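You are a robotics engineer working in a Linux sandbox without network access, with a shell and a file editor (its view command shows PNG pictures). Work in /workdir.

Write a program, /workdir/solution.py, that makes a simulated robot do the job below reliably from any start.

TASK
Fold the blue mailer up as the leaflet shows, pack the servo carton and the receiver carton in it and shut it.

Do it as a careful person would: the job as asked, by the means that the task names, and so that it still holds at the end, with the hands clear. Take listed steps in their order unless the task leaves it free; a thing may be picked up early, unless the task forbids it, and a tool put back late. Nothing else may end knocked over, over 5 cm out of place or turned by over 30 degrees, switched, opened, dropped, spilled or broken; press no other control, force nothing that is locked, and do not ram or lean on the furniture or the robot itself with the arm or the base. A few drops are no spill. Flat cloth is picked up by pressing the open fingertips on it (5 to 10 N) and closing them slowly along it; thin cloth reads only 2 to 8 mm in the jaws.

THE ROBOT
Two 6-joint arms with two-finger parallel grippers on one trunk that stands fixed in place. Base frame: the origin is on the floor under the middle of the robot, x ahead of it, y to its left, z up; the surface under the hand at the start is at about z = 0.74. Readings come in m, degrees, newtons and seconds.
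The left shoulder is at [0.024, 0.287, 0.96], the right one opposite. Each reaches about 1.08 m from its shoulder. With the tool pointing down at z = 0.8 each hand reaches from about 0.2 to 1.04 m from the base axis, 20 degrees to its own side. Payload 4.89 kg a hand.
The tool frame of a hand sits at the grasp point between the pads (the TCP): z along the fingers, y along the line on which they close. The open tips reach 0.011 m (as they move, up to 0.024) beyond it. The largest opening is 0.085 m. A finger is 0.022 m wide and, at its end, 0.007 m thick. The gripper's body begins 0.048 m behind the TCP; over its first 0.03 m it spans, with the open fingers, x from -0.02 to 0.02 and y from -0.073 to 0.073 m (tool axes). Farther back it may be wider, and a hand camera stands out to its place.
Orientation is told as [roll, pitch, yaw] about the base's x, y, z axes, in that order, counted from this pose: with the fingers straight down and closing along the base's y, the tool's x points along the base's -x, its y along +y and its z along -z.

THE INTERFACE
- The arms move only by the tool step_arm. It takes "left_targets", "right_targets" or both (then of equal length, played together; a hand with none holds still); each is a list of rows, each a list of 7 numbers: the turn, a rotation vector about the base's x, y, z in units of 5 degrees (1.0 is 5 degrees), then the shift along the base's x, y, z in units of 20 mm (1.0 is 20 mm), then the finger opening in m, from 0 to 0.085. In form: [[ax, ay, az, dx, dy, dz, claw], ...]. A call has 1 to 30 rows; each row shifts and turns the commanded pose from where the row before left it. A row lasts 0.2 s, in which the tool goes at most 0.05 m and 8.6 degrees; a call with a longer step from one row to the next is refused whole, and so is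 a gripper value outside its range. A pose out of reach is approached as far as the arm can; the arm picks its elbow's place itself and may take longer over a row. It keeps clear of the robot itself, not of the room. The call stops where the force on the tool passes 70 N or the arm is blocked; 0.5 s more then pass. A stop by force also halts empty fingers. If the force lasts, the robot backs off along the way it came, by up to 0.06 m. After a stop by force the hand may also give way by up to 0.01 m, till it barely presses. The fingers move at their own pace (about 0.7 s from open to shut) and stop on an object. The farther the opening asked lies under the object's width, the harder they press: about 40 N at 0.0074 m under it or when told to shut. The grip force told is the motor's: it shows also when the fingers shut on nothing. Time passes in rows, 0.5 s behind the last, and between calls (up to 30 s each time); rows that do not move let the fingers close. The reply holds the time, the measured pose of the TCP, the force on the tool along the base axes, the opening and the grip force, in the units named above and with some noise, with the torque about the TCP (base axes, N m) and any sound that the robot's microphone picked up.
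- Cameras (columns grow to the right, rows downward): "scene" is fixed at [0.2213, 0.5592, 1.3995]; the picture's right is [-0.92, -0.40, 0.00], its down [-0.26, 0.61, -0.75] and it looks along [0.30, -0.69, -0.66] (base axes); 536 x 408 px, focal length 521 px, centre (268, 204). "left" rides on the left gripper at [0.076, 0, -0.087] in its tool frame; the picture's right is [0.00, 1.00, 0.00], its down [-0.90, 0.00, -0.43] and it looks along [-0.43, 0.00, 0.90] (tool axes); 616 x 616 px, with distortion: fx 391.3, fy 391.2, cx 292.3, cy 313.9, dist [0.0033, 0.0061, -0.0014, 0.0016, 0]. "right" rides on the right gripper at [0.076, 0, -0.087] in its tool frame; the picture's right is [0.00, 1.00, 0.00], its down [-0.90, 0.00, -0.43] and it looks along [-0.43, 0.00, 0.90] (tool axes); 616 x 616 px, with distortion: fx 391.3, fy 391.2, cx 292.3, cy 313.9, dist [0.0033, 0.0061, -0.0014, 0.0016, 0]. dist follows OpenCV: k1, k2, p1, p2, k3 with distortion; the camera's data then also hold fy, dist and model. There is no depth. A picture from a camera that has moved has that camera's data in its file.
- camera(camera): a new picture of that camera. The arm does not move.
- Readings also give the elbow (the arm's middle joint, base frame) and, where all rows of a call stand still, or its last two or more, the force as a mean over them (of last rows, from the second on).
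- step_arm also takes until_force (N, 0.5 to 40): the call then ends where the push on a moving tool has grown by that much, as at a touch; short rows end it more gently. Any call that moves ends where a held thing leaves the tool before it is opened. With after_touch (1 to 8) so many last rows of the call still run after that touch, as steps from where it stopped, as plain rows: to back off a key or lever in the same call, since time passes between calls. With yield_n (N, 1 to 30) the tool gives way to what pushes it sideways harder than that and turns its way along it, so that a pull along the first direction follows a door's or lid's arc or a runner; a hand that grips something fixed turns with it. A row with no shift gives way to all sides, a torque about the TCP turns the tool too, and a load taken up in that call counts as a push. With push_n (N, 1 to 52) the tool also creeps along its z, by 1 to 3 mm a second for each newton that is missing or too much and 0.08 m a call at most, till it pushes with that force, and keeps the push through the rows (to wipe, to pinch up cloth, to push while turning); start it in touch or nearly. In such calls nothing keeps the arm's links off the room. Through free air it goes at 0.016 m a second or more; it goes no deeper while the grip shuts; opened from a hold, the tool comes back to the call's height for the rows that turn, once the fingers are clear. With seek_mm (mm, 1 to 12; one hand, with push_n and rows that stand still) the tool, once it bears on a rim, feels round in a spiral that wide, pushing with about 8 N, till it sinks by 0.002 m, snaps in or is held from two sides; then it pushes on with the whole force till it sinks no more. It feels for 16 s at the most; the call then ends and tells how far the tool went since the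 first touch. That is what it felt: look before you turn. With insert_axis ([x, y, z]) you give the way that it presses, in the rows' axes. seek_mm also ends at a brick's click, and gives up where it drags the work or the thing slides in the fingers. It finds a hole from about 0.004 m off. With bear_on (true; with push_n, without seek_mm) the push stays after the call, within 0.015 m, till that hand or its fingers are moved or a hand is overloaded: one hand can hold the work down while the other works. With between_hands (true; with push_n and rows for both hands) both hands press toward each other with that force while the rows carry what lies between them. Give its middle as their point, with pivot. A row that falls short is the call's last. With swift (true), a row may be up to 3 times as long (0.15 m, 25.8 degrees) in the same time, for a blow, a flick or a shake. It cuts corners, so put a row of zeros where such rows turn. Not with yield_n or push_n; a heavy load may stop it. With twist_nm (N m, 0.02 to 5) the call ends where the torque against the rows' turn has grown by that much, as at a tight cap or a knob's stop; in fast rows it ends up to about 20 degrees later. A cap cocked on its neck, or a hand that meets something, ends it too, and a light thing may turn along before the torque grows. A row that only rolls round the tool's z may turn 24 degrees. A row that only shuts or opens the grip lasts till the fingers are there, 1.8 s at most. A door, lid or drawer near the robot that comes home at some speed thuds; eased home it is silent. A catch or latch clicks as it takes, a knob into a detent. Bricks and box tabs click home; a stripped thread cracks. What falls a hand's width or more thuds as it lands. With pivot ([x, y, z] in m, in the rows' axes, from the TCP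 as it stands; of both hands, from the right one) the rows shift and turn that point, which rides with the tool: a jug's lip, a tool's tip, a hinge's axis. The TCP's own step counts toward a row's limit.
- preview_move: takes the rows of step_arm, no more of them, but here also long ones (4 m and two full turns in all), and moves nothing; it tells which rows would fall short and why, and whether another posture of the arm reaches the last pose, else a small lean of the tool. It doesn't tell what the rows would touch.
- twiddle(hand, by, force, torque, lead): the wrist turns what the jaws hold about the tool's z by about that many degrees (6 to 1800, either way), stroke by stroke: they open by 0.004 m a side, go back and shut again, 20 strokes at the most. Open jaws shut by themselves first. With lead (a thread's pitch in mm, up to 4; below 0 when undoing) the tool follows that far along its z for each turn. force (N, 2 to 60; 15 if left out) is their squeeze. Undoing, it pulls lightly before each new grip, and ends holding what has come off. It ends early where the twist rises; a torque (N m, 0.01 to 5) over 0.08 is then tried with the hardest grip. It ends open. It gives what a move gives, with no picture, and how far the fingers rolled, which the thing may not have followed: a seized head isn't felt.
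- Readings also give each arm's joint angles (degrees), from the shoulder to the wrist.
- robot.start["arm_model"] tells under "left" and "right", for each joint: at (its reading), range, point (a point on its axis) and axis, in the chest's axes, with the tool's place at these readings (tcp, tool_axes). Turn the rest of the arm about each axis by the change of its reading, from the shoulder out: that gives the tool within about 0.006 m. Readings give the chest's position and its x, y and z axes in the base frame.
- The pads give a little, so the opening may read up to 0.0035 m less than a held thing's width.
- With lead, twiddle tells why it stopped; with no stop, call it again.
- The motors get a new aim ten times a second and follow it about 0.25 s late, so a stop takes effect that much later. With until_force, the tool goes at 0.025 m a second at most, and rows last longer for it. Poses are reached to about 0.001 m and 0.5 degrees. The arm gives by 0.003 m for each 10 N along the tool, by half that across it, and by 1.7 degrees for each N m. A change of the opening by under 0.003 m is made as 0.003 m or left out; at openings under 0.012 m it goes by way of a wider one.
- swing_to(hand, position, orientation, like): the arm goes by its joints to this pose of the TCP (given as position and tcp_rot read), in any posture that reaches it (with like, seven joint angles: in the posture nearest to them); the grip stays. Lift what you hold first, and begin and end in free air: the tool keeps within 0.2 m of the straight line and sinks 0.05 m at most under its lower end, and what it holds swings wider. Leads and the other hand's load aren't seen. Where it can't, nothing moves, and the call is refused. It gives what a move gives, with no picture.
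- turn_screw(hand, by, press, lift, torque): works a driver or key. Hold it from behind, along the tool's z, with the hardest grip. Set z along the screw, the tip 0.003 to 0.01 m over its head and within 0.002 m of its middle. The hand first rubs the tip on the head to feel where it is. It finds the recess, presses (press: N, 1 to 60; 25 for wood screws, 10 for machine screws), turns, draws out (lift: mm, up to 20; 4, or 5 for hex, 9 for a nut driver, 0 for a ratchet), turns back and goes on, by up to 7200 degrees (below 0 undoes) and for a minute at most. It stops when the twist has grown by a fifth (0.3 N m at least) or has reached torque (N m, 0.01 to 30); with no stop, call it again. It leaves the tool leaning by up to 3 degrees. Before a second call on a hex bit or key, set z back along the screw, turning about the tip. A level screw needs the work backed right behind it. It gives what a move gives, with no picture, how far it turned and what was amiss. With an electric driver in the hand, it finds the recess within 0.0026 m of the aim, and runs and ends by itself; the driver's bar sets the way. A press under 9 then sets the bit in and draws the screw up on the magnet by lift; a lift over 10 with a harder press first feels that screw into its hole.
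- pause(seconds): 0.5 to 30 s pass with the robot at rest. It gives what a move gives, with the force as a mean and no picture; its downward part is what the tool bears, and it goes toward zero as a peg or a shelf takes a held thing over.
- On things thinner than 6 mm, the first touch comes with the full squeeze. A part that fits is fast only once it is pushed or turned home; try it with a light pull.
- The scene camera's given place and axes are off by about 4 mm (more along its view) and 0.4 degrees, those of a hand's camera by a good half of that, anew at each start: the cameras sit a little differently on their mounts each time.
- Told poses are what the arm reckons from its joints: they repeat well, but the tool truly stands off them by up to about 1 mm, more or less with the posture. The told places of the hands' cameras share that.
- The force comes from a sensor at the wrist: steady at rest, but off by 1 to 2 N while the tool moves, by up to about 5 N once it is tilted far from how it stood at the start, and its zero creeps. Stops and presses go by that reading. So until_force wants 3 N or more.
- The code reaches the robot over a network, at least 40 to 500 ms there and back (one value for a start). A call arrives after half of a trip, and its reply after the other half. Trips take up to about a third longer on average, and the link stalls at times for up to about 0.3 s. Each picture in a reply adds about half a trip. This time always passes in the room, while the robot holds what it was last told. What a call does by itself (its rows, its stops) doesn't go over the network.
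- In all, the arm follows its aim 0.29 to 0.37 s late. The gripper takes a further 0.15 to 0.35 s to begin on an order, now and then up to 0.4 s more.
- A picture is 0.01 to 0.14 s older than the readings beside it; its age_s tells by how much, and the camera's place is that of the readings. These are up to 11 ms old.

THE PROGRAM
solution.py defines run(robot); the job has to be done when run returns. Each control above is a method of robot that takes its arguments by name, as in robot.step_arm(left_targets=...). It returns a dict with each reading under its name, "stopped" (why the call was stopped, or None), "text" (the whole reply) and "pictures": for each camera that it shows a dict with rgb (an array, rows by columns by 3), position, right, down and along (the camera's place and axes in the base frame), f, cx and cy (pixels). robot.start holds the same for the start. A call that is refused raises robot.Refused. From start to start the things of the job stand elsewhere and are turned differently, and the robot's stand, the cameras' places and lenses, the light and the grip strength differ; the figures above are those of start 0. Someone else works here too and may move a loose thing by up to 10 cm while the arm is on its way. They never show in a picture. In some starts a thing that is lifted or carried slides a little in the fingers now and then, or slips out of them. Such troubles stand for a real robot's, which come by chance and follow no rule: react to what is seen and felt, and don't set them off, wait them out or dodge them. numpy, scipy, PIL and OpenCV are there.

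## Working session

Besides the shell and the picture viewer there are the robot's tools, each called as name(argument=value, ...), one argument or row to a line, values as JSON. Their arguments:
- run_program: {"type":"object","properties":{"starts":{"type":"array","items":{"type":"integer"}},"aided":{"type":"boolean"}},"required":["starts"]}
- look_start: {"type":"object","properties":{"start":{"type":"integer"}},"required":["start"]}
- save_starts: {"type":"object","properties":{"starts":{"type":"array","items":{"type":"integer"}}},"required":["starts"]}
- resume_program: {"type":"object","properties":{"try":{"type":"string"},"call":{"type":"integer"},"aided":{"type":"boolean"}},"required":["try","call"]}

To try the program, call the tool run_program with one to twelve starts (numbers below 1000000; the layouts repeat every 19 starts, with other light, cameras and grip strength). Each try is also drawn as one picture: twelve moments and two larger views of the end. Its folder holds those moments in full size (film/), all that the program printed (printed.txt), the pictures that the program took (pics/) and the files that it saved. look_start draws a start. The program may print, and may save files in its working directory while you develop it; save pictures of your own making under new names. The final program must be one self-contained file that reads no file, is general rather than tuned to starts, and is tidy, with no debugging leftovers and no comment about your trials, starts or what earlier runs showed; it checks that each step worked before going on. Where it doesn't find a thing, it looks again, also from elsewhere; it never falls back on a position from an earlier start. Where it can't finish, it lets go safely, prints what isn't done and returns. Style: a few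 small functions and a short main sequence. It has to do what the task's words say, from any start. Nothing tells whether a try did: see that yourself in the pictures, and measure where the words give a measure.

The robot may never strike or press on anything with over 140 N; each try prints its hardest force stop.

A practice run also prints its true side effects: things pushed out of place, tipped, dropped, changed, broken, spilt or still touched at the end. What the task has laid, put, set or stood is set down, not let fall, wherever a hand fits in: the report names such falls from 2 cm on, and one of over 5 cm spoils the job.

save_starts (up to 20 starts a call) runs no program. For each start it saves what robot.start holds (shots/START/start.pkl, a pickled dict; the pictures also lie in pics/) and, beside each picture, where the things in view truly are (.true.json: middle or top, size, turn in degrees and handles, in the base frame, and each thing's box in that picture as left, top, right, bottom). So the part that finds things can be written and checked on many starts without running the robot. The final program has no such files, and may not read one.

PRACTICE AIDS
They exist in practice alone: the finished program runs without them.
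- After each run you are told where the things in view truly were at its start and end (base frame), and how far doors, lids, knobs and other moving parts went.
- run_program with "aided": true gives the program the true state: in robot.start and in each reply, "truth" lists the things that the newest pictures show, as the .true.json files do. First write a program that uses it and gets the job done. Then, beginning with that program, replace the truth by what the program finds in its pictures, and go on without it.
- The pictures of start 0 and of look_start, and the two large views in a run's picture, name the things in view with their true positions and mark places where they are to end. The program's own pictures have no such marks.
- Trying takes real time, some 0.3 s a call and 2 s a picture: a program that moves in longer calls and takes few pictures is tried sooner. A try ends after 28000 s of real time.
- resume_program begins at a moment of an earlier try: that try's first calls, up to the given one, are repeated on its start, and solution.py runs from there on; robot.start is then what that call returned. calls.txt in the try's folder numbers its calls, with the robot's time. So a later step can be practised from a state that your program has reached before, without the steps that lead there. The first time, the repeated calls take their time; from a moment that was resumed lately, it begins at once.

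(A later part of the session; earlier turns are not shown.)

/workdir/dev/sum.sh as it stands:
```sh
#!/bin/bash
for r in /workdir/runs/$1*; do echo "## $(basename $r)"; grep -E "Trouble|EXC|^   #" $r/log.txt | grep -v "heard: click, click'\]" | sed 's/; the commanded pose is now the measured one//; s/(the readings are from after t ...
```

run_program(
  starts=[3,5,6,7,8,9,12,16],
  aided=true,
)

```text
start 3: the program ran to its end; ended at 851 s after 411 calls; force stops 0; side effects: none; picture: runs/056_start3/film.png
truly, at the start (base frame, m): blue mailer middle [0.494, 0.077, 0.741], turned 134.0 degrees; servo carton middle [0.555, 0.32, 0.749], turned 166.0 degrees; blue mailer inside top [0.491, 0.074, 0.743], turned 134.0 degrees; receiver carton middle [0.386, -0.308, 0.748], turned -56.0 degrees; blue mailer front wall middle [0.557, 0.138, 0.741], turned to 0.0 degrees (shut 90.0, open 0.0); blue mailer right front ear middle [0.474, 0.223, 0.741], turned to -0.0 degrees (shut 90.0, open 0.0); blue mailer left inner wall middle [0.631, -0.067, 0.741], turned to 0.0 degrees (shut 90.0, open 0.0); blue mailer left front ear middle [0.639, 0.05, 0.741], turned to -0.0 degrees (shut 90.0, open 0.0); blue mailer left wall top middle [0.608, -0.042, 0.741], turned to 0.0 degrees (shut 90.0, open 0.0); blue mailer left back ear middle [0.514, -0.07, 0.741], turned to 0.0 degrees (shut 90.0, open 0.0); blue mailer right outer wall middle [0.404, 0.171, 0.741], turned to -0.0 degrees (shut 90.0, open 0.0); blue mailer left lid wing middle [0.444, -0.124, 0.741], turned to 0.0 degrees (shut 90.0, open 0.0); blue mailer left outer wall middle [0.584, -0.017, 0.741], turned to -0.0 degrees (shut 90.0, open 0.0); leaflet middle [0.885, -0.039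, 0.873], turned -98.0 degrees; blue mailer right wall top middle [0.38, 0.196, 0.741], turned to 0.0 degrees (shut 90.0, open 0.0); blue mailer right inner wall middle [0.356, 0.221, 0.741], turned to 0.0 degrees (shut 90.0, open 0.0)
truly, at the end (base frame, m): blue mailer middle [0.5, 0.005, 0.741], turned -90.0 degrees; blue mailer inside top [0.504, 0.005, 0.743], turned -90.0 degrees; receiver carton middle [0.386, -0.44, 0.748], turned 0.0 degrees; blue mailer left lid wing middle [0.556, 0.116, 0.86], turned to 0.1 degrees (shut 90.0, open 0.0); blue mailer right lid wing middle [0.558, -0.105, 0.86], turned to 0.7 degrees (shut 90.0, open 0.0); blue mailer left wall top middle [0.499, 0.1, 0.804], turned to 92.5 degrees (shut 90.0, open 0.0); blue mailer right wall top middle [0.501, -0.09, 0.804], turned to 93.1 degrees (shut 90.0, open 0.0); blue mailer left outer wall middle [0.499, 0.103, 0.773], turned to 89.6 degrees (shut 90.0, open 0.0); blue mailer right outer wall middle [0.501, -0.094, 0.773], turned to 89.6 degrees (shut 90.0, open 0.0); blue mailer left inner wall middle [0.499, 0.096, 0.773], turned to 86.9 degrees (shut 90.0, open 0.0); blue mailer right inner wall middle [0.501, -0.087, 0.773], turned to 86.2 degrees (shut 90.0, open 0.0); blue mailer tuck flap middle [0.557, 0.005, 0.942], turned to 0.7 degrees (shut 90.0, open 0.0); blue mailer lid middle [0.557, 0.005, 0.859], turned to 0.2 degrees (shut 90.0, open 0.0); blue mailer front wall middle [0.443, 0.004, 0.773], turned to 89.6 degrees (shut 90.0, open 0.0); blue mailer back wall middle [0.557, 0.005, 0.773], turned to 89.6 degrees (shut 90.0, open 0.0)
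truly, parts that move: blue mailer front wall turns from 90 (shut) to 0 (open) degrees: 0 at the start, 0 to 154.5 on the way, 89.6 at the end; blue mailer right front ear turns from 90 (shut) to 0 (open) degrees: -0 at the start, -51 to 152.1 on the way, 89.5 at the end; blue mailer left inner wall turns from 90 (shut) to 0 (open) degrees: 0 at the start, 0 to 108.6 on the way, 86.9 at the end; blue mailer left front ear turns from 90 (shut) to 0 (open) degrees: -0 at the start, -51 to 150.4 on the way, 89.5 at the end; blue mailer left wall top turns from 90 (shut) to 0 (open) degrees: 0 at the start, 0 to 94 on the way, 92.5 at the end; blue mailer left back ear turns from 90 (shut) to 0 (open) degrees: 0 at the start, -54.2 to 151.8 on the way, 89.5 at the end; blue mailer right outer wall turns from 90 (shut) to 0 (open) degrees: -0 at the start, -0 to 90.4 on the way, 89.6 at the end; blue mailer left lid wing turns from 90 (shut) to 0 (open) degrees: 0 at the start, 0 to 0.2 on the way, 0.1 at the end

start 5: the program ran to its end; ended at 1053 s after 490 calls; force stops 0; side effects: none; picture: runs/056_start5/film.png
truly, at the start (base frame, m): blue mailer middle [0.545, 0.032, 0.741], turned -60.0 degrees; servo carton middle [0.527, 0.381, 0.749], turned 146.0 degrees; blue mailer inside top [0.548, 0.034, 0.743], turned -60.0 degrees; receiver carton middle [0.594, -0.25, 0.748], turned 25.0 degrees; blue mailer left lid wing middle [0.64, 0.216, 0.741], turned to 0.0 degrees (shut 90.0, open 0.0); blue mailer right inner wall middle [0.646, -0.14, 0.741], turned to 0.0 degrees (shut 90.0, open 0.0); blue mailer right front ear middle [0.531, -0.115, 0.741], turned to -0.0 degrees (shut 90.0, open 0.0); blue mailer right wall top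 middle [0.628, -0.11, 0.741], turned to 0.0 degrees (shut 90.0, open 0.0); blue mailer left back ear middle [0.559, 0.179, 0.741], turned to 0.0 degrees (shut 90.0, open 0.0); blue mailer right outer wall middle [0.611, -0.08, 0.741], turned to -0.0 degrees (shut 90.0, open 0.0); blue mailer tuck flap middle [0.767, 0.162, 0.741], turned to -0.0 degrees (shut 90.0, open 0.0); blue mailer lid middle [0.695, 0.121, 0.741], turned to -0.0 degrees (shut 90.0, open 0.0); blue mailer right back ear middle [0.68, -0.027, 0.741], turned to 0.0 degrees (shut 90.0, open 0.0); blue mailer left inner wall middle [0.444, 0.204, 0.741], turned to 0.0 degrees (shut 90.0, open 0.0); blue mailer left wall top middle [0.461, 0.174, 0.741], turned to 0.0 degrees (shut 90.0, open 0.0); blue mailer front wall middle [0.469, -0.012, 0.741], turned to 0.0 degrees (shut 90.0, open 0.0)
truly, at the end (base frame, m): blue mailer middle [0.572, 0.003, 0.741], turned -88.0 degrees; blue mailer left wall top middle [0.569, 0.098, 0.804], turned to 90.7 degrees (shut 90.0, open 0.0); blue mailer right wall top middle [0.575, -0.092, 0.804], turned to 92.0 degrees (shut 90.0, open 0.0); blue mailer left outer wall middle [0.569, 0.101, 0.773], turned to 89.6 degrees (shut 90.0, open 0.0); blue mailer right outer wall middle [0.575, -0.096, 0.773], turned to 89.6 degrees (shut 90.0, open 0.0); blue mailer left lid wing middle [0.57, 0.088, 0.779], turned to 93.6 degrees (shut 90.0, open 0.0); blue mailer right inner wall middle [0.575, -0.089, 0.773], turned to 87.3 degrees (shut 90.0, open 0.0); blue mailer right lid wing middle [0.575, -0.082, 0.779], turned to 94.7 degrees (shut 90.0, open 0.0); blue mailer lid middle [0.572, 0.003, 0.802], turned to 91.2 degrees (shut 90.0, open 0.0); blue mailer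 front wall middle [0.515, 0.001, 0.773], turned to 89.2 degrees (shut 90.0, open 0.0); blue mailer tuck flap middle [0.518, 0.001, 0.772], turned to 88.4 degrees (shut 90.0, open 0.0); blue mailer back wall middle [0.628, 0.005, 0.773], turned to 91.2 degrees (shut 90.0, open 0.0)
truly, parts that move: blue mailer left lid wing turns from 90 (shut) to 0 (open) degrees: 0 at the start, 0 to 160.9 on the way, 93.6 at the end; blue mailer right inner wall turns from 90 (shut) to 0 (open) degrees: 0 at the start, 0 to 109.3 on the way, 87.3 at the end; blue mailer right front ear turns from 90 (shut) to 0 (open) degrees: -0 at the start, -48.2 to 152.2 on the way, 89.5 at the end; blue mailer right wall top turns from 90 (shut) to 0 (open) degrees: 0 at the start, 0 to 99.5 on the way, 92 at the end; blue mailer left back ear turns from 90 (shut) to 0 (open) degrees: 0 at the start, -60.5 to 151.1 on the way, 89.5 at the end; blue mailer right outer wall turns from 90 (shut) to 0 (open) degrees: -0 at the start, -0 to 90.4 on the way, 89.6 at the end; blue mailer tuck flap turns from 90 (shut) to 0 (open) degrees: -0 at the start, -0 to 113.3 on the way, 88.4 at the end; blue mailer lid turns from 90 (shut) to 0 (open) degrees: -0 at the start, -5.4 to 91.2 on the way, 91.2 at the end

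start 6: the program ran to its end; ended at 985 s after 463 calls; force stops 0; side effects: none; picture: runs/056_start6/film.png
truly, at the start (base frame, m): blue mailer middle [0.429, 0.05, 0.741], turned -94.0 degrees; servo carton middle [0.518, 0.378, 0.749], turned -176.0 degrees; blue mailer inside top [0.433, 0.05, 0.743], turned -94.0 degrees; receiver carton middle [0.582, -0.183, 0.748], turned 18.0 degrees; blue mailer right lid wing middle [0.596, -0.072, 0.741], turned to 0.0 degrees (shut 90.0, open 0.0); blue mailer right back ear middle [0.507, -0.076, 0.741], turned to 0.0 degrees (shut 90.0, open 0.0); blue mailer lid middle [0.603, 0.038, 0.741], turned to -0.0 degrees (shut 90.0, open 0.0); blue mailer left inner wall middle [0.443, 0.249, 0.741], turned to 0.0 degrees (shut 90.0, open 0.0); blue mailer tuck flap middle [0.686, 0.032, 0.741], turned to -0.0 degrees (shut 90.0, open 0.0); blue mailer right wall top middle [0.418, -0.114, 0.741], turned to 0.0 degrees (shut 90.0, open 0.0); blue mailer left wall top middle [0.441, 0.215, 0.741], turned to 0.0 degrees (shut 90.0, open 0.0); blue mailer right inner wall middle [0.415, -0.149, 0.741], turned to 0.0 degrees (shut 90.0, open 0.0); blue mailer right outer wall middle [0.42, -0.08, 0.741], turned to -0.0 degrees (shut 90.0, open 0.0); blue mailer back wall middle [0.517, 0.044, 0.741], turned to -0.0 degrees (shut 90.0, open 0.0); blue mailer left back ear middle [0.524, 0.164, 0.741], turned to 0.0 degrees (shut 90.0, open 0.0); blue mailer left outer wall middle [0.438, 0.18, 0.741], turned to -0.0 degrees (shut 90.0, open 0.0)
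truly, at the end (base frame, m): blue mailer middle [0.442, 0.004, 0.741], turned -86.0 degrees; blue mailer left wall top middle [0.435, 0.099, 0.804], turned to 90.5 degrees (shut 90.0, open 0.0); blue mailer right wall top middle [0.449, -0.091, 0.804], turned to 91.9 degrees (shut 90.0, open 0.0); blue mailer left outer wall middle [0.435, 0.102, 0.773], turned to 89.6 degrees (shut 90.0, open 0.0); blue mailer right outer wall middle [0.449, -0.094, 0.773], turned to 89.6 degrees (shut 90.0, open 0.0); blue mailer left lid wing middle [0.437, 0.09, 0.779], turned to 92.0 degrees (shut 90.0, open 0.0); blue mailer right lid wing middle [0.449, -0.082, 0.779], turned to 91.9 degrees (shut 90.0, open 0.0); blue mailer right inner wall middle [0.449, -0.087, 0.773], turned to 87.4 degrees (shut 90.0, open 0.0); blue mailer lid middle [0.442, 0.004, 0.802], turned to 91.2 degrees (shut 90.0, open 0.0); blue mailer front wall middle [0.385, 0.0, 0.773], turned to 89.2 degrees (shut 90.0, open 0.0); blue mailer tuck flap middle [0.388, 0.0, 0.772], turned to 88.3 degrees (shut 90.0, open 0.0); blue mailer back wall middle [0.498, 0.008, 0.773], turned to 91.2 degrees (shut 90.0, open 0.0)
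truly, parts that move: blue mailer right lid wing turns from 90 (shut) to 0 (open) degrees: 0 at the start, 0 to 157.8 on the way, 91.9 at the end; blue mailer right back ear turns from 90 (shut) to 0 (open) degrees: 0 at the start, -63.8 to 149.3 on the way, 89.5 at the end; blue mailer lid turns from 90 (shut) to 0 (open) degrees: -0 at the start, -4.6 to 91.2 on the way, 91.2 at the end; blue mailer left inner wall turns from 90 (shut) to 0 (open) degrees: 0 at the start, 0 to 110 on the way, 88.9 at the end; blue mailer tuck flap turns from 90 (shut) to 0 (open) degrees: -0 at the start, -1.2 to 111.7 on the way, 88.3 at the end; blue mailer right wall top turns from 90 (shut) to 0 (open) degrees: 0 at the start, 0 to 99.6 on the way, 91.9 at the end; blue mailer left wall top turns from 90 (shut) to 0 (open) degrees: 0 at the start, 0 to 96.6 on the way, 90.5 at the end; blue mailer right inner wall turns from 90 (shut) to 0 (open) degrees: 0 at the start, 0 to 109.3 on the way, 87.4 at the end

start 7: the program ran to its end; ended at 806 s after 345 calls; force stops 0; side effects: none; picture: runs/056_start7/film.png
truly, at the start (base frame, m): blue mailer middle [0.592, 0.04, 0.741], turned -85.0 degrees; servo carton middle [0.6, 0.495, 0.749], turned -66.0 degrees; blue mailer inside top [0.595, 0.041, 0.743], turned -85.0 degrees; receiver carton middle [0.551, -0.264, 0.748], turned 126.0 degrees; blue mailer right inner wall middle [0.609, -0.158, 0.741], turned to 0.0 degrees (shut 90.0, open 0.0); blue mailer right wall top middle [0.606, -0.124, 0.741], turned to 0.0 degrees (shut 90.0, open 0.0); blue mailer right back ear middle [0.688, -0.071, 0.741], turned to 0.0 degrees (shut 90.0, open 0.0); blue mailer right outer wall middle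 [0.603, -0.089, 0.741], turned to -0.0 degrees (shut 90.0, open 0.0); blue mailer right lid wing middle [0.775, -0.054, 0.741], turned to 0.0 degrees (shut 90.0, open 0.0); blue mailer right front ear middle [0.516, -0.087, 0.741], turned to -0.0 degrees (shut 90.0, open 0.0); blue mailer back wall middle [0.679, 0.048, 0.741], turned to -0.0 degrees (shut 90.0, open 0.0); blue mailer lid middle [0.765, 0.056, 0.741], turned to -0.0 degrees (shut 90.0, open 0.0); blue mailer left inner wall middle [0.574, 0.239, 0.741], turned to 0.0 degrees (shut 90.0, open 0.0); blue mailer front wall middle [0.504, 0.033, 0.741], turned to 0.0 degrees (shut 90.0, open 0.0); blue mailer left wall top middle [0.577, 0.205, 0.741], turned to 0.0 degrees (shut 90.0, open 0.0); blue mailer left outer wall middle [0.58, 0.17, 0.741], turned to -0.0 degrees (shut 90.0, open 0.0)
truly, at the end (base frame, m): blue mailer middle [0.569, 0.0, 0.741], turned -89.0 degrees; blue mailer inside top [0.573, 0.0, 0.743], turned -89.0 degrees; receiver carton middle [0.549, -0.44, 0.748], turned 180.0 degrees; blue mailer left lid wing middle [0.625, 0.111, 0.86], turned to 0.8 degrees (shut 90.0, open 0.0); blue mailer right lid wing middle [0.63, -0.109, 0.86], turned to 0.1 degrees (shut 90.0, open 0.0); blue mailer right inner wall middle [0.572, -0.199, 0.742], turned to -0.1 degrees (shut 90.0, open 0.0); blue mailer left wall top middle [0.567, 0.095, 0.804], turned to 92.9 degrees (shut 90.0, open 0.0); blue mailer right wall top middle [0.572, -0.165, 0.742], turned to -0.0 degrees (shut 90.0, open 0.0); blue mailer right front ear middle [0.538, -0.096, 0.772], turned to 87.7 degrees (shut 90.0, open 0.0); blue mailer left outer wall middle [0.567, 0.099, 0.773], turned to 89.6 degrees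 (shut 90.0, open 0.0); blue mailer left front ear middle [0.535, 0.095, 0.772], turned to 89.5 degrees (shut 90.0, open 0.0); blue mailer right outer wall middle [0.571, -0.13, 0.742], turned to 0.1 degrees (shut 90.0, open 0.0); blue mailer left inner wall middle [0.567, 0.091, 0.773], turned to 86.4 degrees (shut 90.0, open 0.0); blue mailer right back ear middle [0.603, -0.095, 0.772], turned to 88.1 degrees (shut 90.0, open 0.0); blue mailer tuck flap middle [0.629, 0.001, 0.942], turned to 0.7 degrees (shut 90.0, open 0.0); blue mailer lid middle [0.628, 0.001, 0.859], turned to 0.6 degrees (shut 90.0, open 0.0)
truly, parts that move: blue mailer right inner wall turns from 90 (shut) to 0 (open) degrees: 0 at the start, -0.1 to 0 on the way, -0.1 at the end; blue mailer right wall top turns from 90 (shut) to 0 (open) degrees: 0 at the start, 0 to 0 on the way, -0 at the end; blue mailer right back ear turns from 90 (shut) to 0 (open) degrees: 0 at the start, -51.6 to 150.6 on the way, 88.1 at the end; blue mailer right outer wall turns from 90 (shut) to 0 (open) degrees: -0 at the start, -0 to 0.2 on the way, 0.1 at the end; blue mailer right lid wing turns from 90 (shut) to 0 (open) degrees: 0 at the start, 0 to 0.1 on the way, 0.1 at the end; blue mailer right front ear turns from 90 (shut) to 0 (open) degrees: -0 at the start, -48.1 to 150.4 on the way, 87.7 at the end; blue mailer back wall turns from 90 (shut) to 0 (open) degrees: -0 at the start, -0 to 154.7 on the way, 88.5 at the end; blue mailer lid turns from 90 (shut) to 0 (open) degrees: -0 at the start, -0.3 to 6.8 on the way, 0.6 at the end

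start 8: the program ran to its end; ended at 1157 s after 524 calls; force stops 0; side effects: none; picture: runs/056_start8/film.png
truly, at the start (base frame, m): blue mailer middle [0.493, -0.086, 0.741], turned -86.0 degrees; servo carton middle [0.538, 0.315, 0.749], turned -128.0 degrees; blue mailer inside top [0.497, -0.086, 0.743], turned -86.0 degrees; receiver carton middle [0.676, -0.319, 0.748], turned 12.0 degrees; blue mailer left inner wall middle [0.479, 0.113, 0.741], turned to 0.0 degrees (shut 90.0, open 0.0); blue mailer left wall top middle [0.482, 0.078, 0.741], turned to 0.0 degrees (shut 90.0, open 0.0); blue mailer right inner wall middle [0.507, -0.285, 0.741], turned to 0.0 degrees (shut 90.0, open 0.0); blue mailer left outer wall middle [0.484, 0.044, 0.741], turned to -0.0 degrees (shut 90.0, open 0.0); blue mailer left back ear middle [0.571, 0.04, 0.741], turned to 0.0 degrees (shut 90.0, open 0.0); blue mailer right wall top middle [0.505, -0.25, 0.741], turned to 0.0 degrees (shut 90.0, open 0.0); blue mailer right back ear middle [0.588, -0.2, 0.741], turned to 0.0 degrees (shut 90.0, open 0.0); blue mailer right outer wall middle [0.502, -0.216, 0.741], turned to -0.0 degrees (shut 90.0, open 0.0); blue mailer left front ear middle [0.398, 0.028, 0.741], turned to -0.0 degrees (shut 90.0, open 0.0); blue mailer left lid wing middle [0.66, 0.036, 0.741], turned to 0.0 degrees (shut 90.0, open 0.0); blue mailer right lid wing middle [0.675, -0.184, 0.741], turned to 0.0 degrees (shut 90.0, open 0.0); blue mailer right front ear middle [0.415, -0.212, 0.741], turned to -0.0 degrees (shut 90.0, open 0.0)
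truly, at the end (base frame, m): blue mailer middle [0.554, 0.001, 0.741], turned -88.0 degrees; blue mailer left wall top middle [0.55, 0.096, 0.805], turned to 90.2 degrees (shut 90.0, open 0.0); blue mailer right wall top middle [0.558, -0.094, 0.804], turned to 92.0 degrees (shut 90.0, open 0.0); blue mailer left outer wall middle [0.55, 0.099, 0.773], turned to 89.6 degrees (shut 90.0, open 0.0); blue mailer right outer wall middle [0.558, -0.098, 0.773], turned to 89.6 degrees (shut 90.0, open 0.0); blue mailer left inner wall middle [0.551, 0.092, 0.774], turned to 89.2 degrees (shut 90.0, open 0.0); blue mailer left lid wing middle [0.552, 0.087, 0.779], turned to 93.1 degrees (shut 90.0, open 0.0); blue mailer right inner wall middle [0.558, -0.09, 0.773], turned to 87.4 degrees (shut 90.0, open 0.0); blue mailer right lid wing middle [0.559, -0.085, 0.779], turned to 93.2 degrees (shut 90.0, open 0.0); blue mailer lid middle [0.555, 0.001, 0.802], turned to 91.2 degrees (shut 90.0, open 0.0); blue mailer front wall middle [0.497, -0.001, 0.773], turned to 89.2 degrees (shut 90.0, open 0.0); blue mailer tuck flap middle [0.5, -0.001, 0.772], turned to 88.4 degrees (shut 90.0, open 0.0); blue mailer back wall middle [0.61, 0.003, 0.773], turned to 91.2 degrees (shut 90.0, open 0.0); leaflet middle [0.923, -0.154, 0.873], turned -88.0 degrees
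truly, parts that move: blue mailer left inner wall turns from 90 (shut) to 0 (open) degrees: 0 at the start, 0 to 109.4 on the way, 89.2 at the end; blue mailer left wall top turns from 90 (shut) to 0 (open) degrees: 0 at the start, 0 to 94.1 on the way, 90.2 at the end; blue mailer right inner wall turns from 90 (shut) to 0 (open) degrees: 0 at the start, 0 to 108.6 on the way, 87.4 at the end; blue mailer left outer wall turns from 90 (shut) to 0 (open) degrees: -0 at the start, -0.2 to 90.4 on the way, 89.6 at the end; blue mailer left back ear turns from 90 (shut) to 0 (open) degrees: 0 at the start, -55.6 to 148.5 on the way, 89.5 at the end; blue mailer right wall top turns from 90 (shut) to 0 (open) degrees: 0 at the start, 0 to 99.5 on the way, 92 at the end; blue mailer right back ear turns from 90 (shut) to 0 (open) degrees: 0 at the start, -55.6 to 148.9 on the way, 89.5 at the end; blue mailer right outer wall turns from 90 (shut) to 0 (open) degrees: -0 at the start, -0 to 90.4 on the way, 89.6 at the end

start 9: the program ran to its end; ended at 982 s after 469 calls; force stops 0; side effects: none; picture: runs/056_start9/film.png
truly, at the start (base frame, m): blue mailer middle [0.613, 0.124, 0.741], turned -49.0 degrees; servo carton middle [0.524, 0.417, 0.749], turned 2.0 degrees; blue mailer inside top [0.616, 0.127, 0.743], turned -49.0 degrees; receiver carton middle [0.776, -0.216, 0.748], turned 6.0 degrees; blue mailer left lid wing middle [0.674, 0.322, 0.741], turned to 0.0 degrees (shut 90.0, open 0.0); blue mailer right front ear middle [0.625, -0.023, 0.741], turned to -0.0 degrees (shut 90.0, open 0.0); blue mailer left back ear middle [0.6, 0.272, 0.741], turned to 0.0 degrees (shut 90.0, open 0.0); blue mailer front wall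 middle [0.546, 0.067, 0.741], turned to 0.0 degrees (shut 90.0, open 0.0); blue mailer left inner wall middle [0.483, 0.275, 0.741], turned to 0.0 degrees (shut 90.0, open 0.0); blue mailer left wall top middle [0.505, 0.249, 0.741], turned to 0.0 degrees (shut 90.0, open 0.0); blue mailer lid middle [0.745, 0.238, 0.741], turned to -0.0 degrees (shut 90.0, open 0.0); blue mailer left outer wall middle [0.528, 0.223, 0.741], turned to -0.0 degrees (shut 90.0, open 0.0); blue mailer right outer wall middle [0.698, 0.026, 0.741], turned to -0.0 degrees (shut 90.0, open 0.0); blue mailer right wall top middle [0.72, -0.001, 0.741], turned to 0.0 degrees (shut 90.0, open 0.0); blue mailer tuck flap middle [0.808, 0.292, 0.741], turned to -0.0 degrees (shut 90.0, open 0.0); blue mailer back wall middle [0.68, 0.182, 0.741], turned to -0.0 degrees (shut 90.0, open 0.0)
truly, at the end (base frame, m): blue mailer middle [0.574, 0.001, 0.741], turned -89.0 degrees; blue mailer inside top [0.578, 0.001, 0.743], turned -89.0 degrees; receiver carton middle [0.722, -0.411, 0.748], turned 0.0 degrees; blue mailer left lid wing middle [0.629, 0.113, 0.86], turned to 0.7 degrees (shut 90.0, open 0.0); blue mailer right lid wing middle [0.633, -0.108, 0.86], turned to 0.2 degrees (shut 90.0, open 0.0); blue mailer right wall top middle [0.576, -0.094, 0.804], turned to 93.0 degrees (shut 90.0, open 0.0); blue mailer left wall top middle [0.573, 0.097, 0.804], turned to 92.4 degrees (shut 90.0, open 0.0); blue mailer right outer wall middle [0.576, -0.097, 0.773], turned to 89.6 degrees (shut 90.0, open 0.0); blue mailer left outer wall middle [0.572, 0.1, 0.773], turned to 89.6 degrees (shut 90.0, open 0.0); blue mailer right inner wall middle [0.576, -0.09, 0.773], turned to 86.4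 degrees (shut 90.0, open 0.0); blue mailer left inner wall middle [0.573, 0.093, 0.773], turned to 87.0 degrees (shut 90.0, open 0.0); blue mailer tuck flap middle [0.632, 0.002, 0.942], turned to 0.7 degrees (shut 90.0, open 0.0); blue mailer lid middle [0.631, 0.002, 0.859], turned to -0.0 degrees (shut 90.0, open 0.0); blue mailer front wall middle [0.517, 0.0, 0.773], turned to 89.6 degrees (shut 90.0, open 0.0); blue mailer back wall middle [0.631, 0.002, 0.773], turned to 89.6 degrees (shut 90.0, open 0.0)
truly, parts that move: blue mailer left lid wing turns from 90 (shut) to 0 (open) degrees: 0 at the start, 0 to 1.3 on the way, 0.7 at the end; blue mailer right front ear turns from 90 (shut) to 0 (open) degrees: -0 at the start, -56.1 to 153.7 on the way, 89.5 at the end; blue mailer left back ear turns from 90 (shut) to 0 (open) degrees: 0 at the start, -50.1 to 148 on the way, 89.5 at the end; blue mailer front wall turns from 90 (shut) to 0 (open) degrees: 0 at the start, 0 to 155.8 on the way, 89.6 at the end; blue mailer left inner wall turns from 90 (shut) to 0 (open) degrees: 0 at the start, 0 to 110.6 on the way, 87 at the end; blue mailer left wall top turns from 90 (shut) to 0 (open) degrees: 0 at the start, 0 to 94.1 on the way, 92.4 at the end; blue mailer lid turns from 90 (shut) to 0 (open) degrees: -0 at the start, -0 to 6.8 on the way, -0 at the end; blue mailer left outer wall turns from 90 (shut) to 0 (open) degrees: -0 at the start, -0.2 to 90.4 on the way, 89.6 at the end

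start 12: the program ran to its end; ended at 950 s after 438 calls; force stops 0; side effects: none; picture: runs/056_start12/film.png
truly, at the start (base frame, m): blue mailer middle [0.438, -0.043, 0.741], turned -65.0 degrees; servo carton middle [0.627, 0.241, 0.749], turned -18.0 degrees; blue mailer inside top [0.442, -0.042, 0.743], turned -65.0 degrees; receiver carton middle [0.425, -0.39, 0.748], turned -144.0 degrees; blue mailer right inner wall middle [0.521, -0.224, 0.741], turned to 0.0 degrees (shut 90.0, open 0.0); blue mailer right wall top middle [0.507, -0.193, 0.741], turned to 0.0 degrees (shut 90.0, open 0.0); blue mailer right outer wall middle [0.492, -0.162, 0.741], turned to -0.0 degrees (shut 90.0, open 0.0); blue mailer right front ear middle [0.409, -0.189, 0.741], turned to -0.0 degrees (shut 90.0, open 0.0); blue mailer left lid wing middle [0.55, 0.13, 0.741], turned to 0.0 degrees (shut 90.0, open 0.0); blue mailer tuck flap middle [0.671, 0.064, 0.741], turned to -0.0 degrees (shut 90.0, open 0.0); blue mailer lid middle [0.596, 0.03, 0.741], turned to -0.0 degrees (shut 90.0, open 0.0); blue mailer right back ear middle [0.567, -0.116, 0.741], turned to 0.0 degrees (shut 90.0, open 0.0); blue mailer left back ear middle [0.466, 0.102, 0.741], turned to 0.0 degrees (shut 90.0, open 0.0); blue mailer back wall middle [0.518, -0.007, 0.741], turned to -0.0 degrees (shut 90.0, open 0.0); blue mailer right lid wing middle [0.643, -0.07, 0.741], turned to 0.0 degrees (shut 90.0, open 0.0); leaflet middle [0.886, -0.031, 0.873], turned -94.0 degrees
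truly, at the end (base frame, m): blue mailer right wall top middle [0.52, -0.089, 0.804], turned to 92.2 degrees (shut 90.0, open 0.0); blue mailer left wall top middle [0.524, 0.101, 0.804], turned to 91.0 degrees (shut 90.0, open 0.0); blue mailer right outer wall middle [0.52, -0.092, 0.773], turned to 89.6 degrees (shut 90.0, open 0.0); blue mailer left outer wall middle [0.524, 0.105, 0.773], turned to 89.6 degrees (shut 90.0, open 0.0); blue mailer right inner wall middle [0.52, -0.085, 0.773], turned to 87.2 degrees (shut 90.0, open 0.0); blue mailer right lid wing middle [0.521, -0.08, 0.779], turned to 93.5 degrees (shut 90.0, open 0.0); blue mailer left inner wall middle [0.524, 0.097, 0.773], turned to 88.4 degrees (shut 90.0, open 0.0); blue mailer left lid wing middle [0.525, 0.091, 0.779], turned to 94.6 degrees (shut 90.0, open 0.0); blue mailer lid middle [0.522, 0.006, 0.802], turned to 91.2 degrees (shut 90.0, open 0.0); blue mailer front wall middle [0.465, 0.007, 0.773], turned to 89.2 degrees (shut 90.0, open 0.0); blue mailer tuck flap middle [0.468, 0.007, 0.772], turned to 88.4 degrees (shut 90.0, open 0.0); blue mailer back wall middle [0.578, 0.005, 0.773], turned to 91.2 degrees (shut 90.0, open 0.0)
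truly, parts that move: blue mailer right inner wall turns from 90 (shut) to 0 (open) degrees: 0 at the start, 0 to 109.4 on the way, 87.2 at the end; blue mailer right wall top turns from 90 (shut) to 0 (open) degrees: 0 at the start, 0 to 99.6 on the way, 92.2 at the end; blue mailer right outer wall turns from 90 (shut) to 0 (open) degrees: -0 at the start, -0 to 90.4 on the way, 89.6 at the end; blue mailer right front ear turns from 90 (shut) to 0 (open) degrees: -0 at the start, -45.4 to 152.6 on the way, 89.5 at the end; blue mailer left lid wing turns from 90 (shut) to 0 (open) degrees: 0 at the start, 0 to 161 on the way, 94.6 at the end; blue mailer tuck flap turns from 90 (shut) to 0 (open) degrees: -0 at the start, -0.3 to 115.5 on the way, 88.4 at the end; blue mailer lid turns from 90 (shut) to 0 (open) degrees: -0 at the start, -5.3 to 91.2 on the way, 91.2 at the end; blue mailer right back ear turns from 90 (shut) to 0 (open) degrees: 0 at the start, -63.5 to 149.2 on the way, 89.5 at the end

start 16: the program ran to its end; ended at 771 s after 365 calls; force stops 0; side effects: none; picture: runs/056_start16/film.png
truly, at the start (base frame, m): blue mailer middle [0.615, -0.09, 0.741], turned 32.0 degrees; servo carton middle [0.682, 0.242, 0.749], turned 25.0 degrees; blue mailer inside top [0.613, -0.086, 0.743], turned 32.0 degrees; receiver carton middle [0.558, -0.404, 0.748], turned 47.0 degrees; blue mailer left front ear middle [0.559, -0.227, 0.741], turned to -0.0 degrees (shut 90.0, open 0.0); blue mailer tuck flap middle [0.48, 0.129, 0.741], turned to -0.0 degrees (shut 90.0, open 0.0); blue mailer right lid wing middle [0.617, 0.117, 0.741], turned to 0.0 degrees (shut 90.0, open 0.0); blue mailer lid middle [0.524, 0.059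, 0.741], turned to -0.0 degrees (shut 90.0, open 0.0); blue mailer front wall middle [0.662, -0.164, 0.741], turned to 0.0 degrees (shut 90.0, open 0.0); blue mailer left outer wall middle [0.505, -0.158, 0.741], turned to -0.0 degrees (shut 90.0, open 0.0); blue mailer left wall top middle [0.475, -0.177, 0.741], turned to 0.0 degrees (shut 90.0, open 0.0); blue mailer back wall middle [0.569, -0.015, 0.741], turned to -0.0 degrees (shut 90.0, open 0.0); blue mailer right back ear middle [0.672, 0.047, 0.741], turned to 0.0 degrees (shut 90.0, open 0.0); blue mailer left inner wall middle [0.446, -0.195, 0.741], turned to 0.0 degrees (shut 90.0, open 0.0); blue mailer left lid wing middle [0.43, 0.001, 0.741], turned to 0.0 degrees (shut 90.0, open 0.0); blue mailer left back ear middle [0.468, -0.079, 0.741], turned to 0.0 degrees (shut 90.0, open 0.0)
truly, at the end (base frame, m): blue mailer middle [0.564, 0.001, 0.741], turned -89.0 degrees; servo carton middle [0.721, 0.411, 0.749], turned 0.0 degrees; blue mailer inside top [0.568, 0.001, 0.743], turned -89.0 degrees; receiver carton middle [0.545, -0.465, 0.748], turned 0.0 degrees; blue mailer left lid wing middle [0.621, 0.112, 0.86], turned to 0.8 degrees (shut 90.0, open 0.0); blue mailer right lid wing middle [0.626, -0.108, 0.86], turned to 0.1 degrees (shut 90.0, open 0.0); blue mailer right inner wall middle [0.568, -0.198, 0.742], turned to -0.0 degrees (shut 90.0, open 0.0); blue mailer left wall top middle [0.562, 0.096, 0.804], turned to 92.9 degrees (shut 90.0, open 0.0); blue mailer right wall top middle [0.568, -0.164, 0.742], turned to -0.0 degrees (shut 90.0, open 0.0); blue mailer left outer wall middle [0.562, 0.1, 0.773], turned to 89.6 degrees (shut 90.0, open 0.0); blue mailer right front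 ear middle [0.534, -0.095, 0.772], turned to 87.7 degrees (shut 90.0, open 0.0); blue mailer left inner wall middle [0.563, 0.092, 0.773], turned to 86.4 degrees (shut 90.0, open 0.0); blue mailer right outer wall middle [0.567, -0.129, 0.742], turned to 0.3 degrees (shut 90.0, open 0.0); blue mailer right back ear middle [0.598, -0.094, 0.772], turned to 88.0 degrees (shut 90.0, open 0.0); blue mailer tuck flap middle [0.625, 0.002, 0.942], turned to 0.8 degrees (shut 90.0, open 0.0); blue mailer lid middle [0.624, 0.002, 0.859], turned to 0.5 degrees (shut 90.0, open 0.0)
truly, parts that move: blue mailer left front ear turns from 90 (shut) to 0 (open) degrees: -0 at the start, -43.5 to 151.4 on the way, 89.5 at the end; blue mailer tuck flap turns from 90 (shut) to 0 (open) degrees: -0 at the start, -0 to 1.4 on the way, 0.8 at the end; blue mailer right lid wing turns from 90 (shut) to 0 (open) degrees: 0 at the start, 0 to 0.1 on the way, 0.1 at the end; blue mailer lid turns from 90 (shut) to 0 (open) degrees: -0 at the start, -0.1 to 6.7 on the way, 0.5 at the end; blue mailer front wall turns from 90 (shut) to 0 (open) degrees: 0 at the start, 0 to 152.4 on the way, 88.5 at the end; blue mailer left outer wall turns from 90 (shut) to 0 (open) degrees: -0 at the start, -0.2 to 90.5 on the way, 89.6 at the end; blue mailer left wall top turns from 90 (shut) to 0 (open) degrees: 0 at the start, 0 to 94.1 on the way, 92.9 at the end; blue mailer back wall turns from 90 (shut) to 0 (open) degrees: -0 at the start, -0 to 152.6 on the way, 88.4 at the end
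```

```bash
cd /workdir/dev; bash sum.sh 056 8; grep -h "aim off" ../runs/056*/log.txt | head -20
```

```text
## 056_start12
!! #126 Trouble the mailer has moved in look_while_held
   #255 lock_side>roll_side ['stopped in row 2 (left hand): the held thing left the tool']
END Ri=87 Rt=92 Ro=90 Rfe=90 Lw=95 tuck=88 lid=91 Rbe=90 Lbe=90 back=91 Rw=94 Li=88 Lt=91 Lo=90 Lfe=90 front=89
looks 27 max err 2.5 20 5.6
## 056_start16
   #237 lock_side>roll_side ['stopped in row 2 (left hand): the held thing left the tool']
!! #365 Trouble it does not look as it should in attempt
EXC Trouble('it does not look as it should') [('lock_sides', 994), ('fold', 537), ('attempt', 481)]
looks 20 max err 3.8 2.9 0.7
## 056_start3
   #285 lock_side>roll_side ['stopped in row 2 (right hand): the held thing left the tool']
!! #411 Trouble it does not look as it should in attempt
EXC Trouble('it does not look as it should') [('lock_sides', 994), ('fold', 537), ('attempt', 481)]
looks 22 max err 1.8 1.9 0.8
## 056_start5
END Lw=94 Ri=87 Rfe=90 Rt=92 Lbe=90 Ro=90 tuck=88 lid=91 Rbe=90 Li=89 Lt=91 front=89 Lo=90 Lfe=90 back=91 Rw=95
looks 29 max err 1.8 2.2 0.9
## 056_start6
!! #91 Trouble the front wall is not in the fingers in check_wall_held
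   #335 carry>carry_carton ['stopped in row 10 (left hand): the held thing left the tool']
!! #335 Trouble stopped in row 10 (left hand): the held thing left the tool in move
   #367 carry>carry_carton ['stopped in row 9 (right hand): the held thing left the tool']
!! #367 Trouble stopped in row 9 (right hand): the held thing left the tool in move
END Rw=92 Rbe=90 lid=91 Li=89 tuck=88 Rt=92 Lt=90 Ri=87 Ro=90 back=91 Lbe=90 Lo=90 Lfe=90 Rfe=90 front=89 Lw=92
looks 29 max err 1.7 2.7 0.9
## 056_start7
   #216 lock_side>roll_side ['stopped in row 2 (left hand): the held thing left the tool']
!! #345 Trouble it does not look as it should in attempt
EXC Trouble('it does not look as it should') [('lock_sides', 994), ('fold', 537), ('attempt', 481)]
looks 20 max err 1.7 1.5 0.3
## 056_start8
   #514 close>close_lid ['stopped in row 6 (right hand): the held thing left the tool']
END Li=89 Lt=90 Ri=87 Lo=90 Lbe=90 Rt=92 Rbe=90 Ro=90 Lfe=90 Lw=93 Rw=93 Rfe=90 front=89 back=91 lid=91 tuck=88
looks 31 max err 1.9 2.4 0.4
## 056_start9
   #339 lock_side>roll_side ['stopped in row 2 (right hand): the held thing left the tool']
!! #469 Trouble it does not look as it should in attempt
EXC Trouble('it does not look as it should') [('lock_sides', 994), ('fold', 537), ('attempt', 481)]
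looks 26 max err 2.6 1.7 0.6
 ~#110 right aim off (2.1,0.2,-0.8) 0.1
 ~#190 left aim off (-1.1,0.2,1.8) 0.2
 ~#213 left aim off (-1.7,-0.3,0.4) 0.2
 ~#214 right aim off (1.4,-0.4,0.2) 0.1
 ~#326 left aim off (-1.7,-1.0,-0.0) 0.2
 ~#383 left aim off (-1.2,-0.7,1.4) 0.3
 ~#132 right aim off (-0.0,0.7,1.8) 0.3
 ~#173 right aim off (1.9,-0.8,0.8) 0.3
 ~#196 right aim off (0.4,-1.5,0.6) 0.4
 ~#263 left aim off (0.1,-1.2,0.9) 0.2
 ~#363 right aim off (1.6,-0.1,-0.0) 0.2
 ~#131 right aim off (0.3,1.7,0.9) 0.4
 ~#172 right aim off (1.3,-2.6,0.6) 0.2
 ~#248 right aim off (1.1,-2.0,0.9) 0.1
 ~#304 right aim off (-1.2,-0.9,-1.4) 0.2
 ~#112 left aim off (-0.4,-1.9,-0.0) 0.2
 ~#133 right aim off (0.5,1.8,0.3) 0.2
 ~#150 left aim off (-1.6,-0.2,0.6) 0.1
 ~#173 left aim off (1.0,2.6,0.1) 0.2
 ~#197 right aim off (-0.6,-0.7,1.5) 0.3
```

```bash
cd /workdir; for s in 3 7 9 16; do echo "## $s"; awk '/done fold_ears/{f=1} f' runs/056_start$s/log.txt | grep "look\[lr\]" | sed -E 's/ (front|back|Lfe|Lbe|Rfe|Rbe)[=+-][0-9-]+//g; s/look\[lr\] lock_sides//; s/cpu[0-9]+//' | cut -c1-110; done; grep -c "aim off" runs/056*/log.txt | tr '\n' ' '; cat runs/056*/texts.txt | sed 's/^[0-9]* //; s/[0-9.]\+/N/g' | sort | uniq -c | sort -rn | cut -c1-300 | head -12
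```

```text
## 3
#250 t568  (-4,495,1) a0.99  err(0.4,0.4,-0.4) Lo+1 Lt-3 Li+4 | Li=86 Lt=93 Lo=90
#306 t668  (-5,497,0) a0.98  err(0.3,0.0,-0.5) Ro+0 Rt-35 Ri-40 | Ro=90 Rt=93 Ri=86
#341 t728  (-5,498,0) a0.98  err(-0.1,-0.3,-0.7) Ro-0 Rt-30 Ri-41 | Ro=90 Rt=93 Ri=86
#376 t789  (-5,499,0) a0.98  err(-0.0,0.3,-0.8) Ro-0 Rt-30 Ri-41 | Ro=90 Rt=93 Ri=86
#411 t851  (-5,500,0) a0.98  err(-0.3,0.4,0.1) Ro-0 Rt-31 Ri-40 | Ro=90 Rt=93 Ri=86
## 7
#237 t595  (-1,566,1) a0.99  err(-0.8,0.5,-0.1) Lo+1 Lt-39 Li-45 | Li=86 Lt=93 Lo=90
#273 t664  (-1,567,1) a0.99  err(-1.0,0.1,0.0) Lo+1 Lt-34 Li-40 | Li=86 Lt=93 Lo=90
#309 t734  (-1,568,1) a0.99  err(-1.2,0.8,-0.2) Lo+1 Lt-34 Li-40 | Li=86 Lt=93 Lo=90
#345 t806  (-1,569,1) a0.99  err(-0.6,0.4,-0.1) Lo+1 Lt-34 Li-40 | Li=86 Lt=93 Lo=90
## 9
#270 t628  (-1,567,1) a0.98  err(0.2,0.1,-0.1) Lo+1 Lt-17 Li-65 | Li=109 Lt=69 Lo=90
#306 t692  (-1,569,1) a0.99  err(-0.2,0.3,-0.2) Lo+1 Lt-3 Li+4 | Li=86 Lt=93 Lo=90
#361 t793  (-2,571,1) a0.99  err(-1.2,1.4,0.5) Ro+1 Rt-35 Ri-39 | Ro=90 Rt=93 Ri=86
#397 t857  (-2,573,1) a0.99  err(-1.2,0.9,0.2) Ro+1 Rt-35 Ri-39 | Ro=90 Rt=93 Ri=86
#433 t920  (-2,575,1) a0.99  err(-0.9,1.5,0.0) Ro+1 Rt-35 Ri-39 | Ro=90 Rt=93 Ri=86
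#469 t982  (-2,576,1) a0.99  err(-1.0,1.6,0.2) Ro+1 Rt-32 Ri-38 | Ro=90 Rt=93 Ri=86
## 16
#257 t579  (-1,564,1) a0.98  err(0.7,2.1,0.3) Lo-0 Lt-35 Li-41 | Lo=90 Lt=93 Li=86
#293 t640  (-1,564,1) a0.99  err(0.3,1.2,0.3) Lo+0 Lt-33 Li-41 | Lo=90 Lt=93 Li=86
#329 t706  (-1,565,1) a0.98  err(0.6,1.5,0.3) Lo-0 Lt-33 Li-36 | Lo=90 Lt=93 Li=86
#365 t771  (-0,566,1) a0.99  err(0.6,1.8,0.3) Lo+0 Lt-33 Li-36 | Lo=90 Lt=93 Li=86
runs/056_start12/log.txt:6 runs/056_start16/log.txt:5 runs/056_start3/log.txt:4 runs/056_start5/log.txt:9 runs/056_start6/log.txt:7 runs/056_start7/log.txt:4 runs/056_start8/log.txt:7 runs/056_start9/log.txt:10      12 ['carry_carton'] ["stopped in row N (right hand): the force on the tool changed by as much as was asked; the commanded pose now lies on the row's line, as far along as the tool got"]
      9 ['carry_carton'] ["stopped in row N (left hand): the force on the tool changed by as much as was asked; the commanded pose now lies on the row's line, as far along as the tool got"]
      8 ['roll_side'] ['heard: click, click']
      6 ['press_side_home'] ['heard: click, click']
      3 ['roll_side'] ['stopped in row N (left hand): the held thing left the tool; the commanded pose is now the measured one']
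      2 ['roll_side'] ['stopped in row N (right hand): the held thing left the tool; the commanded pose is now the measured one']
      1 ['close_lid'] ['stopped in row N (right hand): the held thing left the tool; the commanded pose is now the measured one']
      1 ['carry_carton'] ['stopped in row N (right hand): the held thing left the tool; the commanded pose is now the measured one']
      1 ['carry_carton'] ['stopped in row N (left hand): the held thing left the tool; the commanded pose is now the measured one']
```

```bash
cd /workdir; grep -A1 "aim off" runs/056_start9/log.txt | grep -v "^--" | cut -c1-60; grep -E "^ *#2(4[6-9]|5[0-9]|6[0-4]) " runs/056_start9/log.txt | sed -E 's/ (front|back|Lfe|Lbe|Rfe|Rbe)=[0-9-]+//g' | cut -c1-140
```

```text
 ~#22 left aim off (-1.1,-1.3,-0.1) 0.4
#23 servo carton (36, 58, 18) a0.96 cpu0 err(-0.8,1.1,-0) tr
 ~#109 left aim off (-1.8,0.9,1.1) 0.5
#112 t226 look[lr] raise_walls (0,556,-0) a0.99 cpu1 err(-0.
 ~#130 right aim off (-0.8,1.4,1.6) 0.1
#132 t289 look[lr] raise_walls (-1,554,-0) a0.99 cpu1 err(-0
 ~#137 right aim off (0.8,-1.2,-0.5) 0.2
#139 t303 look[r] hold_side_flap (1,554,-0) a0.99 cpu0 err(1
 ~#188 right aim off (1.1,-0.7,1.3) 0.2
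#190 t457 look[lr] fold_ears (-0,564,1) a0.98 cpu1 err(-0.1,
 ~#268 right aim off (1.6,-0.8,1.6) 0.2
#270 t628 look[lr] lock_sides (-1,567,1) a0.98 cpu2 err(0.2,
 ~#276 left aim off (0.7,-0.8,1.1) 0.5
#278 t645 look[l] hold_base (-1,570,1) a0.99 cpu0 err(0.1,1.
 ~#304 right aim off (1.7,-0.2,0.1) 0.1
#306 t692 look[lr] lock_sides (-1,569,1) a0.99 cpu2 err(-0.2
 ~#430 left aim off (-0.7,1.4,-0.1) 0.5
#433 t920 look[lr] lock_sides (-2,575,1) a0.99 cpu1 err(-0.9
 ~#467 right aim off (0.1,-0.9,1.4) 0.2
#469 t982 look[lr] lock_sides (-2,576,1) a0.99 cpu2 err(-1.0
 #246 roll_side l(-82.8,-2.8,51.5) F(-0.9,0.2,3.0) o54.9 g0 [r F(1.0,-4.8,33.8)] Li=23 Lt=88 Lo=90
 #247 roll_side l(-83.9,-3.0,35.4) F(0.7,-0.2,2.7) o44.8 g1 [r F(1.0,-4.8,33.7)] Li=43 Lt=91 Lo=90
 #248 roll_side l(-85.4,-3.1,20.9) F(1.2,0.1,2.3) o31.8 g1 [r F(1.0,-4.8,34.0)] Li=61 Lt=93 Lo=90
 #249 roll_side l(-87.3,-2.7,14.5) F(2.6,-0.4,2.1) o26.2 g1 [r F(0.7,-4.8,33.7)] Li=68 Lt=94 Lo=90
 #250 roll_side l(-89.8,-2.7,15.3) F(5.4,0.6,2.2) o20.3 g7 [r F(0.5,-4.5,33.5)] Li=85 Lt=82 Lo=89
 #251 roll_side l(-95.3,-3.3,17.1) F(1.6,2.5,-6.9) o9.5 g7 [r F(0.1,-4.9,33.9)] Li=110 Lt=70 Lo=90
 #252 roll_side l(-95.3,-3.1,18.2) F(0.4,-1.3,-9.6) o9.1 g40 [r F(-0.4,-4.5,33.4)] Li=111 Lt=70 Lo=90
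 #253 roll_side l(-95.5,-2.8,17.5) F(-0.1,2.7,-1.5) o9.1 g41 [r F(0.0,-4.3,33.6)] Li=110 Lt=70 Lo=90
 #254 roll_side l(-95.5,-2.7,17.5) F(-1.3,-2.3,8.4) o9.1 g40 [r F(-0.3,-3.6,33.0)] Li=110 Lt=70 Lo=90
 #255 roll_side l(-95.4,-2.7,17.5) F(-2.1,-3.3,16.1) o9.1 g40 [r F(-0.1,-3.1,32.5)] Li=110 Lt=70 Lo=90
 #256 roll_side l(-95.4,-2.7,17.4) F(-3.4,-6.0,26.2) o9.1 g40 [r F(-0.0,-2.6,32.3)] Li=110 Lt=70 Lo=90
 #257 roll_side l(-95.5,-2.4,17.9) F(0.2,-0.2,0.1) o30.1 g0 [r F(0.0,-3.7,33.2)] Li=109 Lt=69 Lo=90
 #258 press_side_home l(-93.5,0.2,90.2) F(-0.1,-0.1,-0.3) o30.1 g0 [r F(0.1,-3.6,33.3)] Li=109 Lt=69 Lo=90
 #259 press_side_home l(-93.4,-0.2,75.7) F(-0.6,0.1,0.3) o0.0 g32 [r F(-0.3,-3.6,33.3)] Li=109 Lt=69 Lo=90
 #260 press_side_home l(-93.2,0.0,67.2) F(-1.2,-1.3,10.3) o0.0 g31 [r F(-0.1,-3.0,33.1)] Li=109 Lt=69 Lo=90
 #261 press l(-93.1,0.0,66.9) F(-2.8,-3.8,22.5) o0.0 g31 [r F(-0.2,-2.3,32.3)] Li=109 Lt=70 Lo=90
 #262 press l(-92.4,0.1,66.9) F(-3.7,-7.6,37.0) o0.0 g31 [r F(-0.4,-1.7,31.9)] Li=110 Lt=69 Lo=90
 #263 press l(-92.3,0.2,66.8) F(-3.7,-10.5,48.6) o0.0 g31 [r F(-0.2,-0.9,31.6)] Li=110 Lt=69 Lo=90
 #264 pause l(-92.3,0.3,66.8) F(-3.6,-10.2,48.5) o0.0 g31 r(30.5,-5.0,5.9) F(-0.3,-1.1,31.2) o0.0 g32 Li=110 Lt=69 Lo=90
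```

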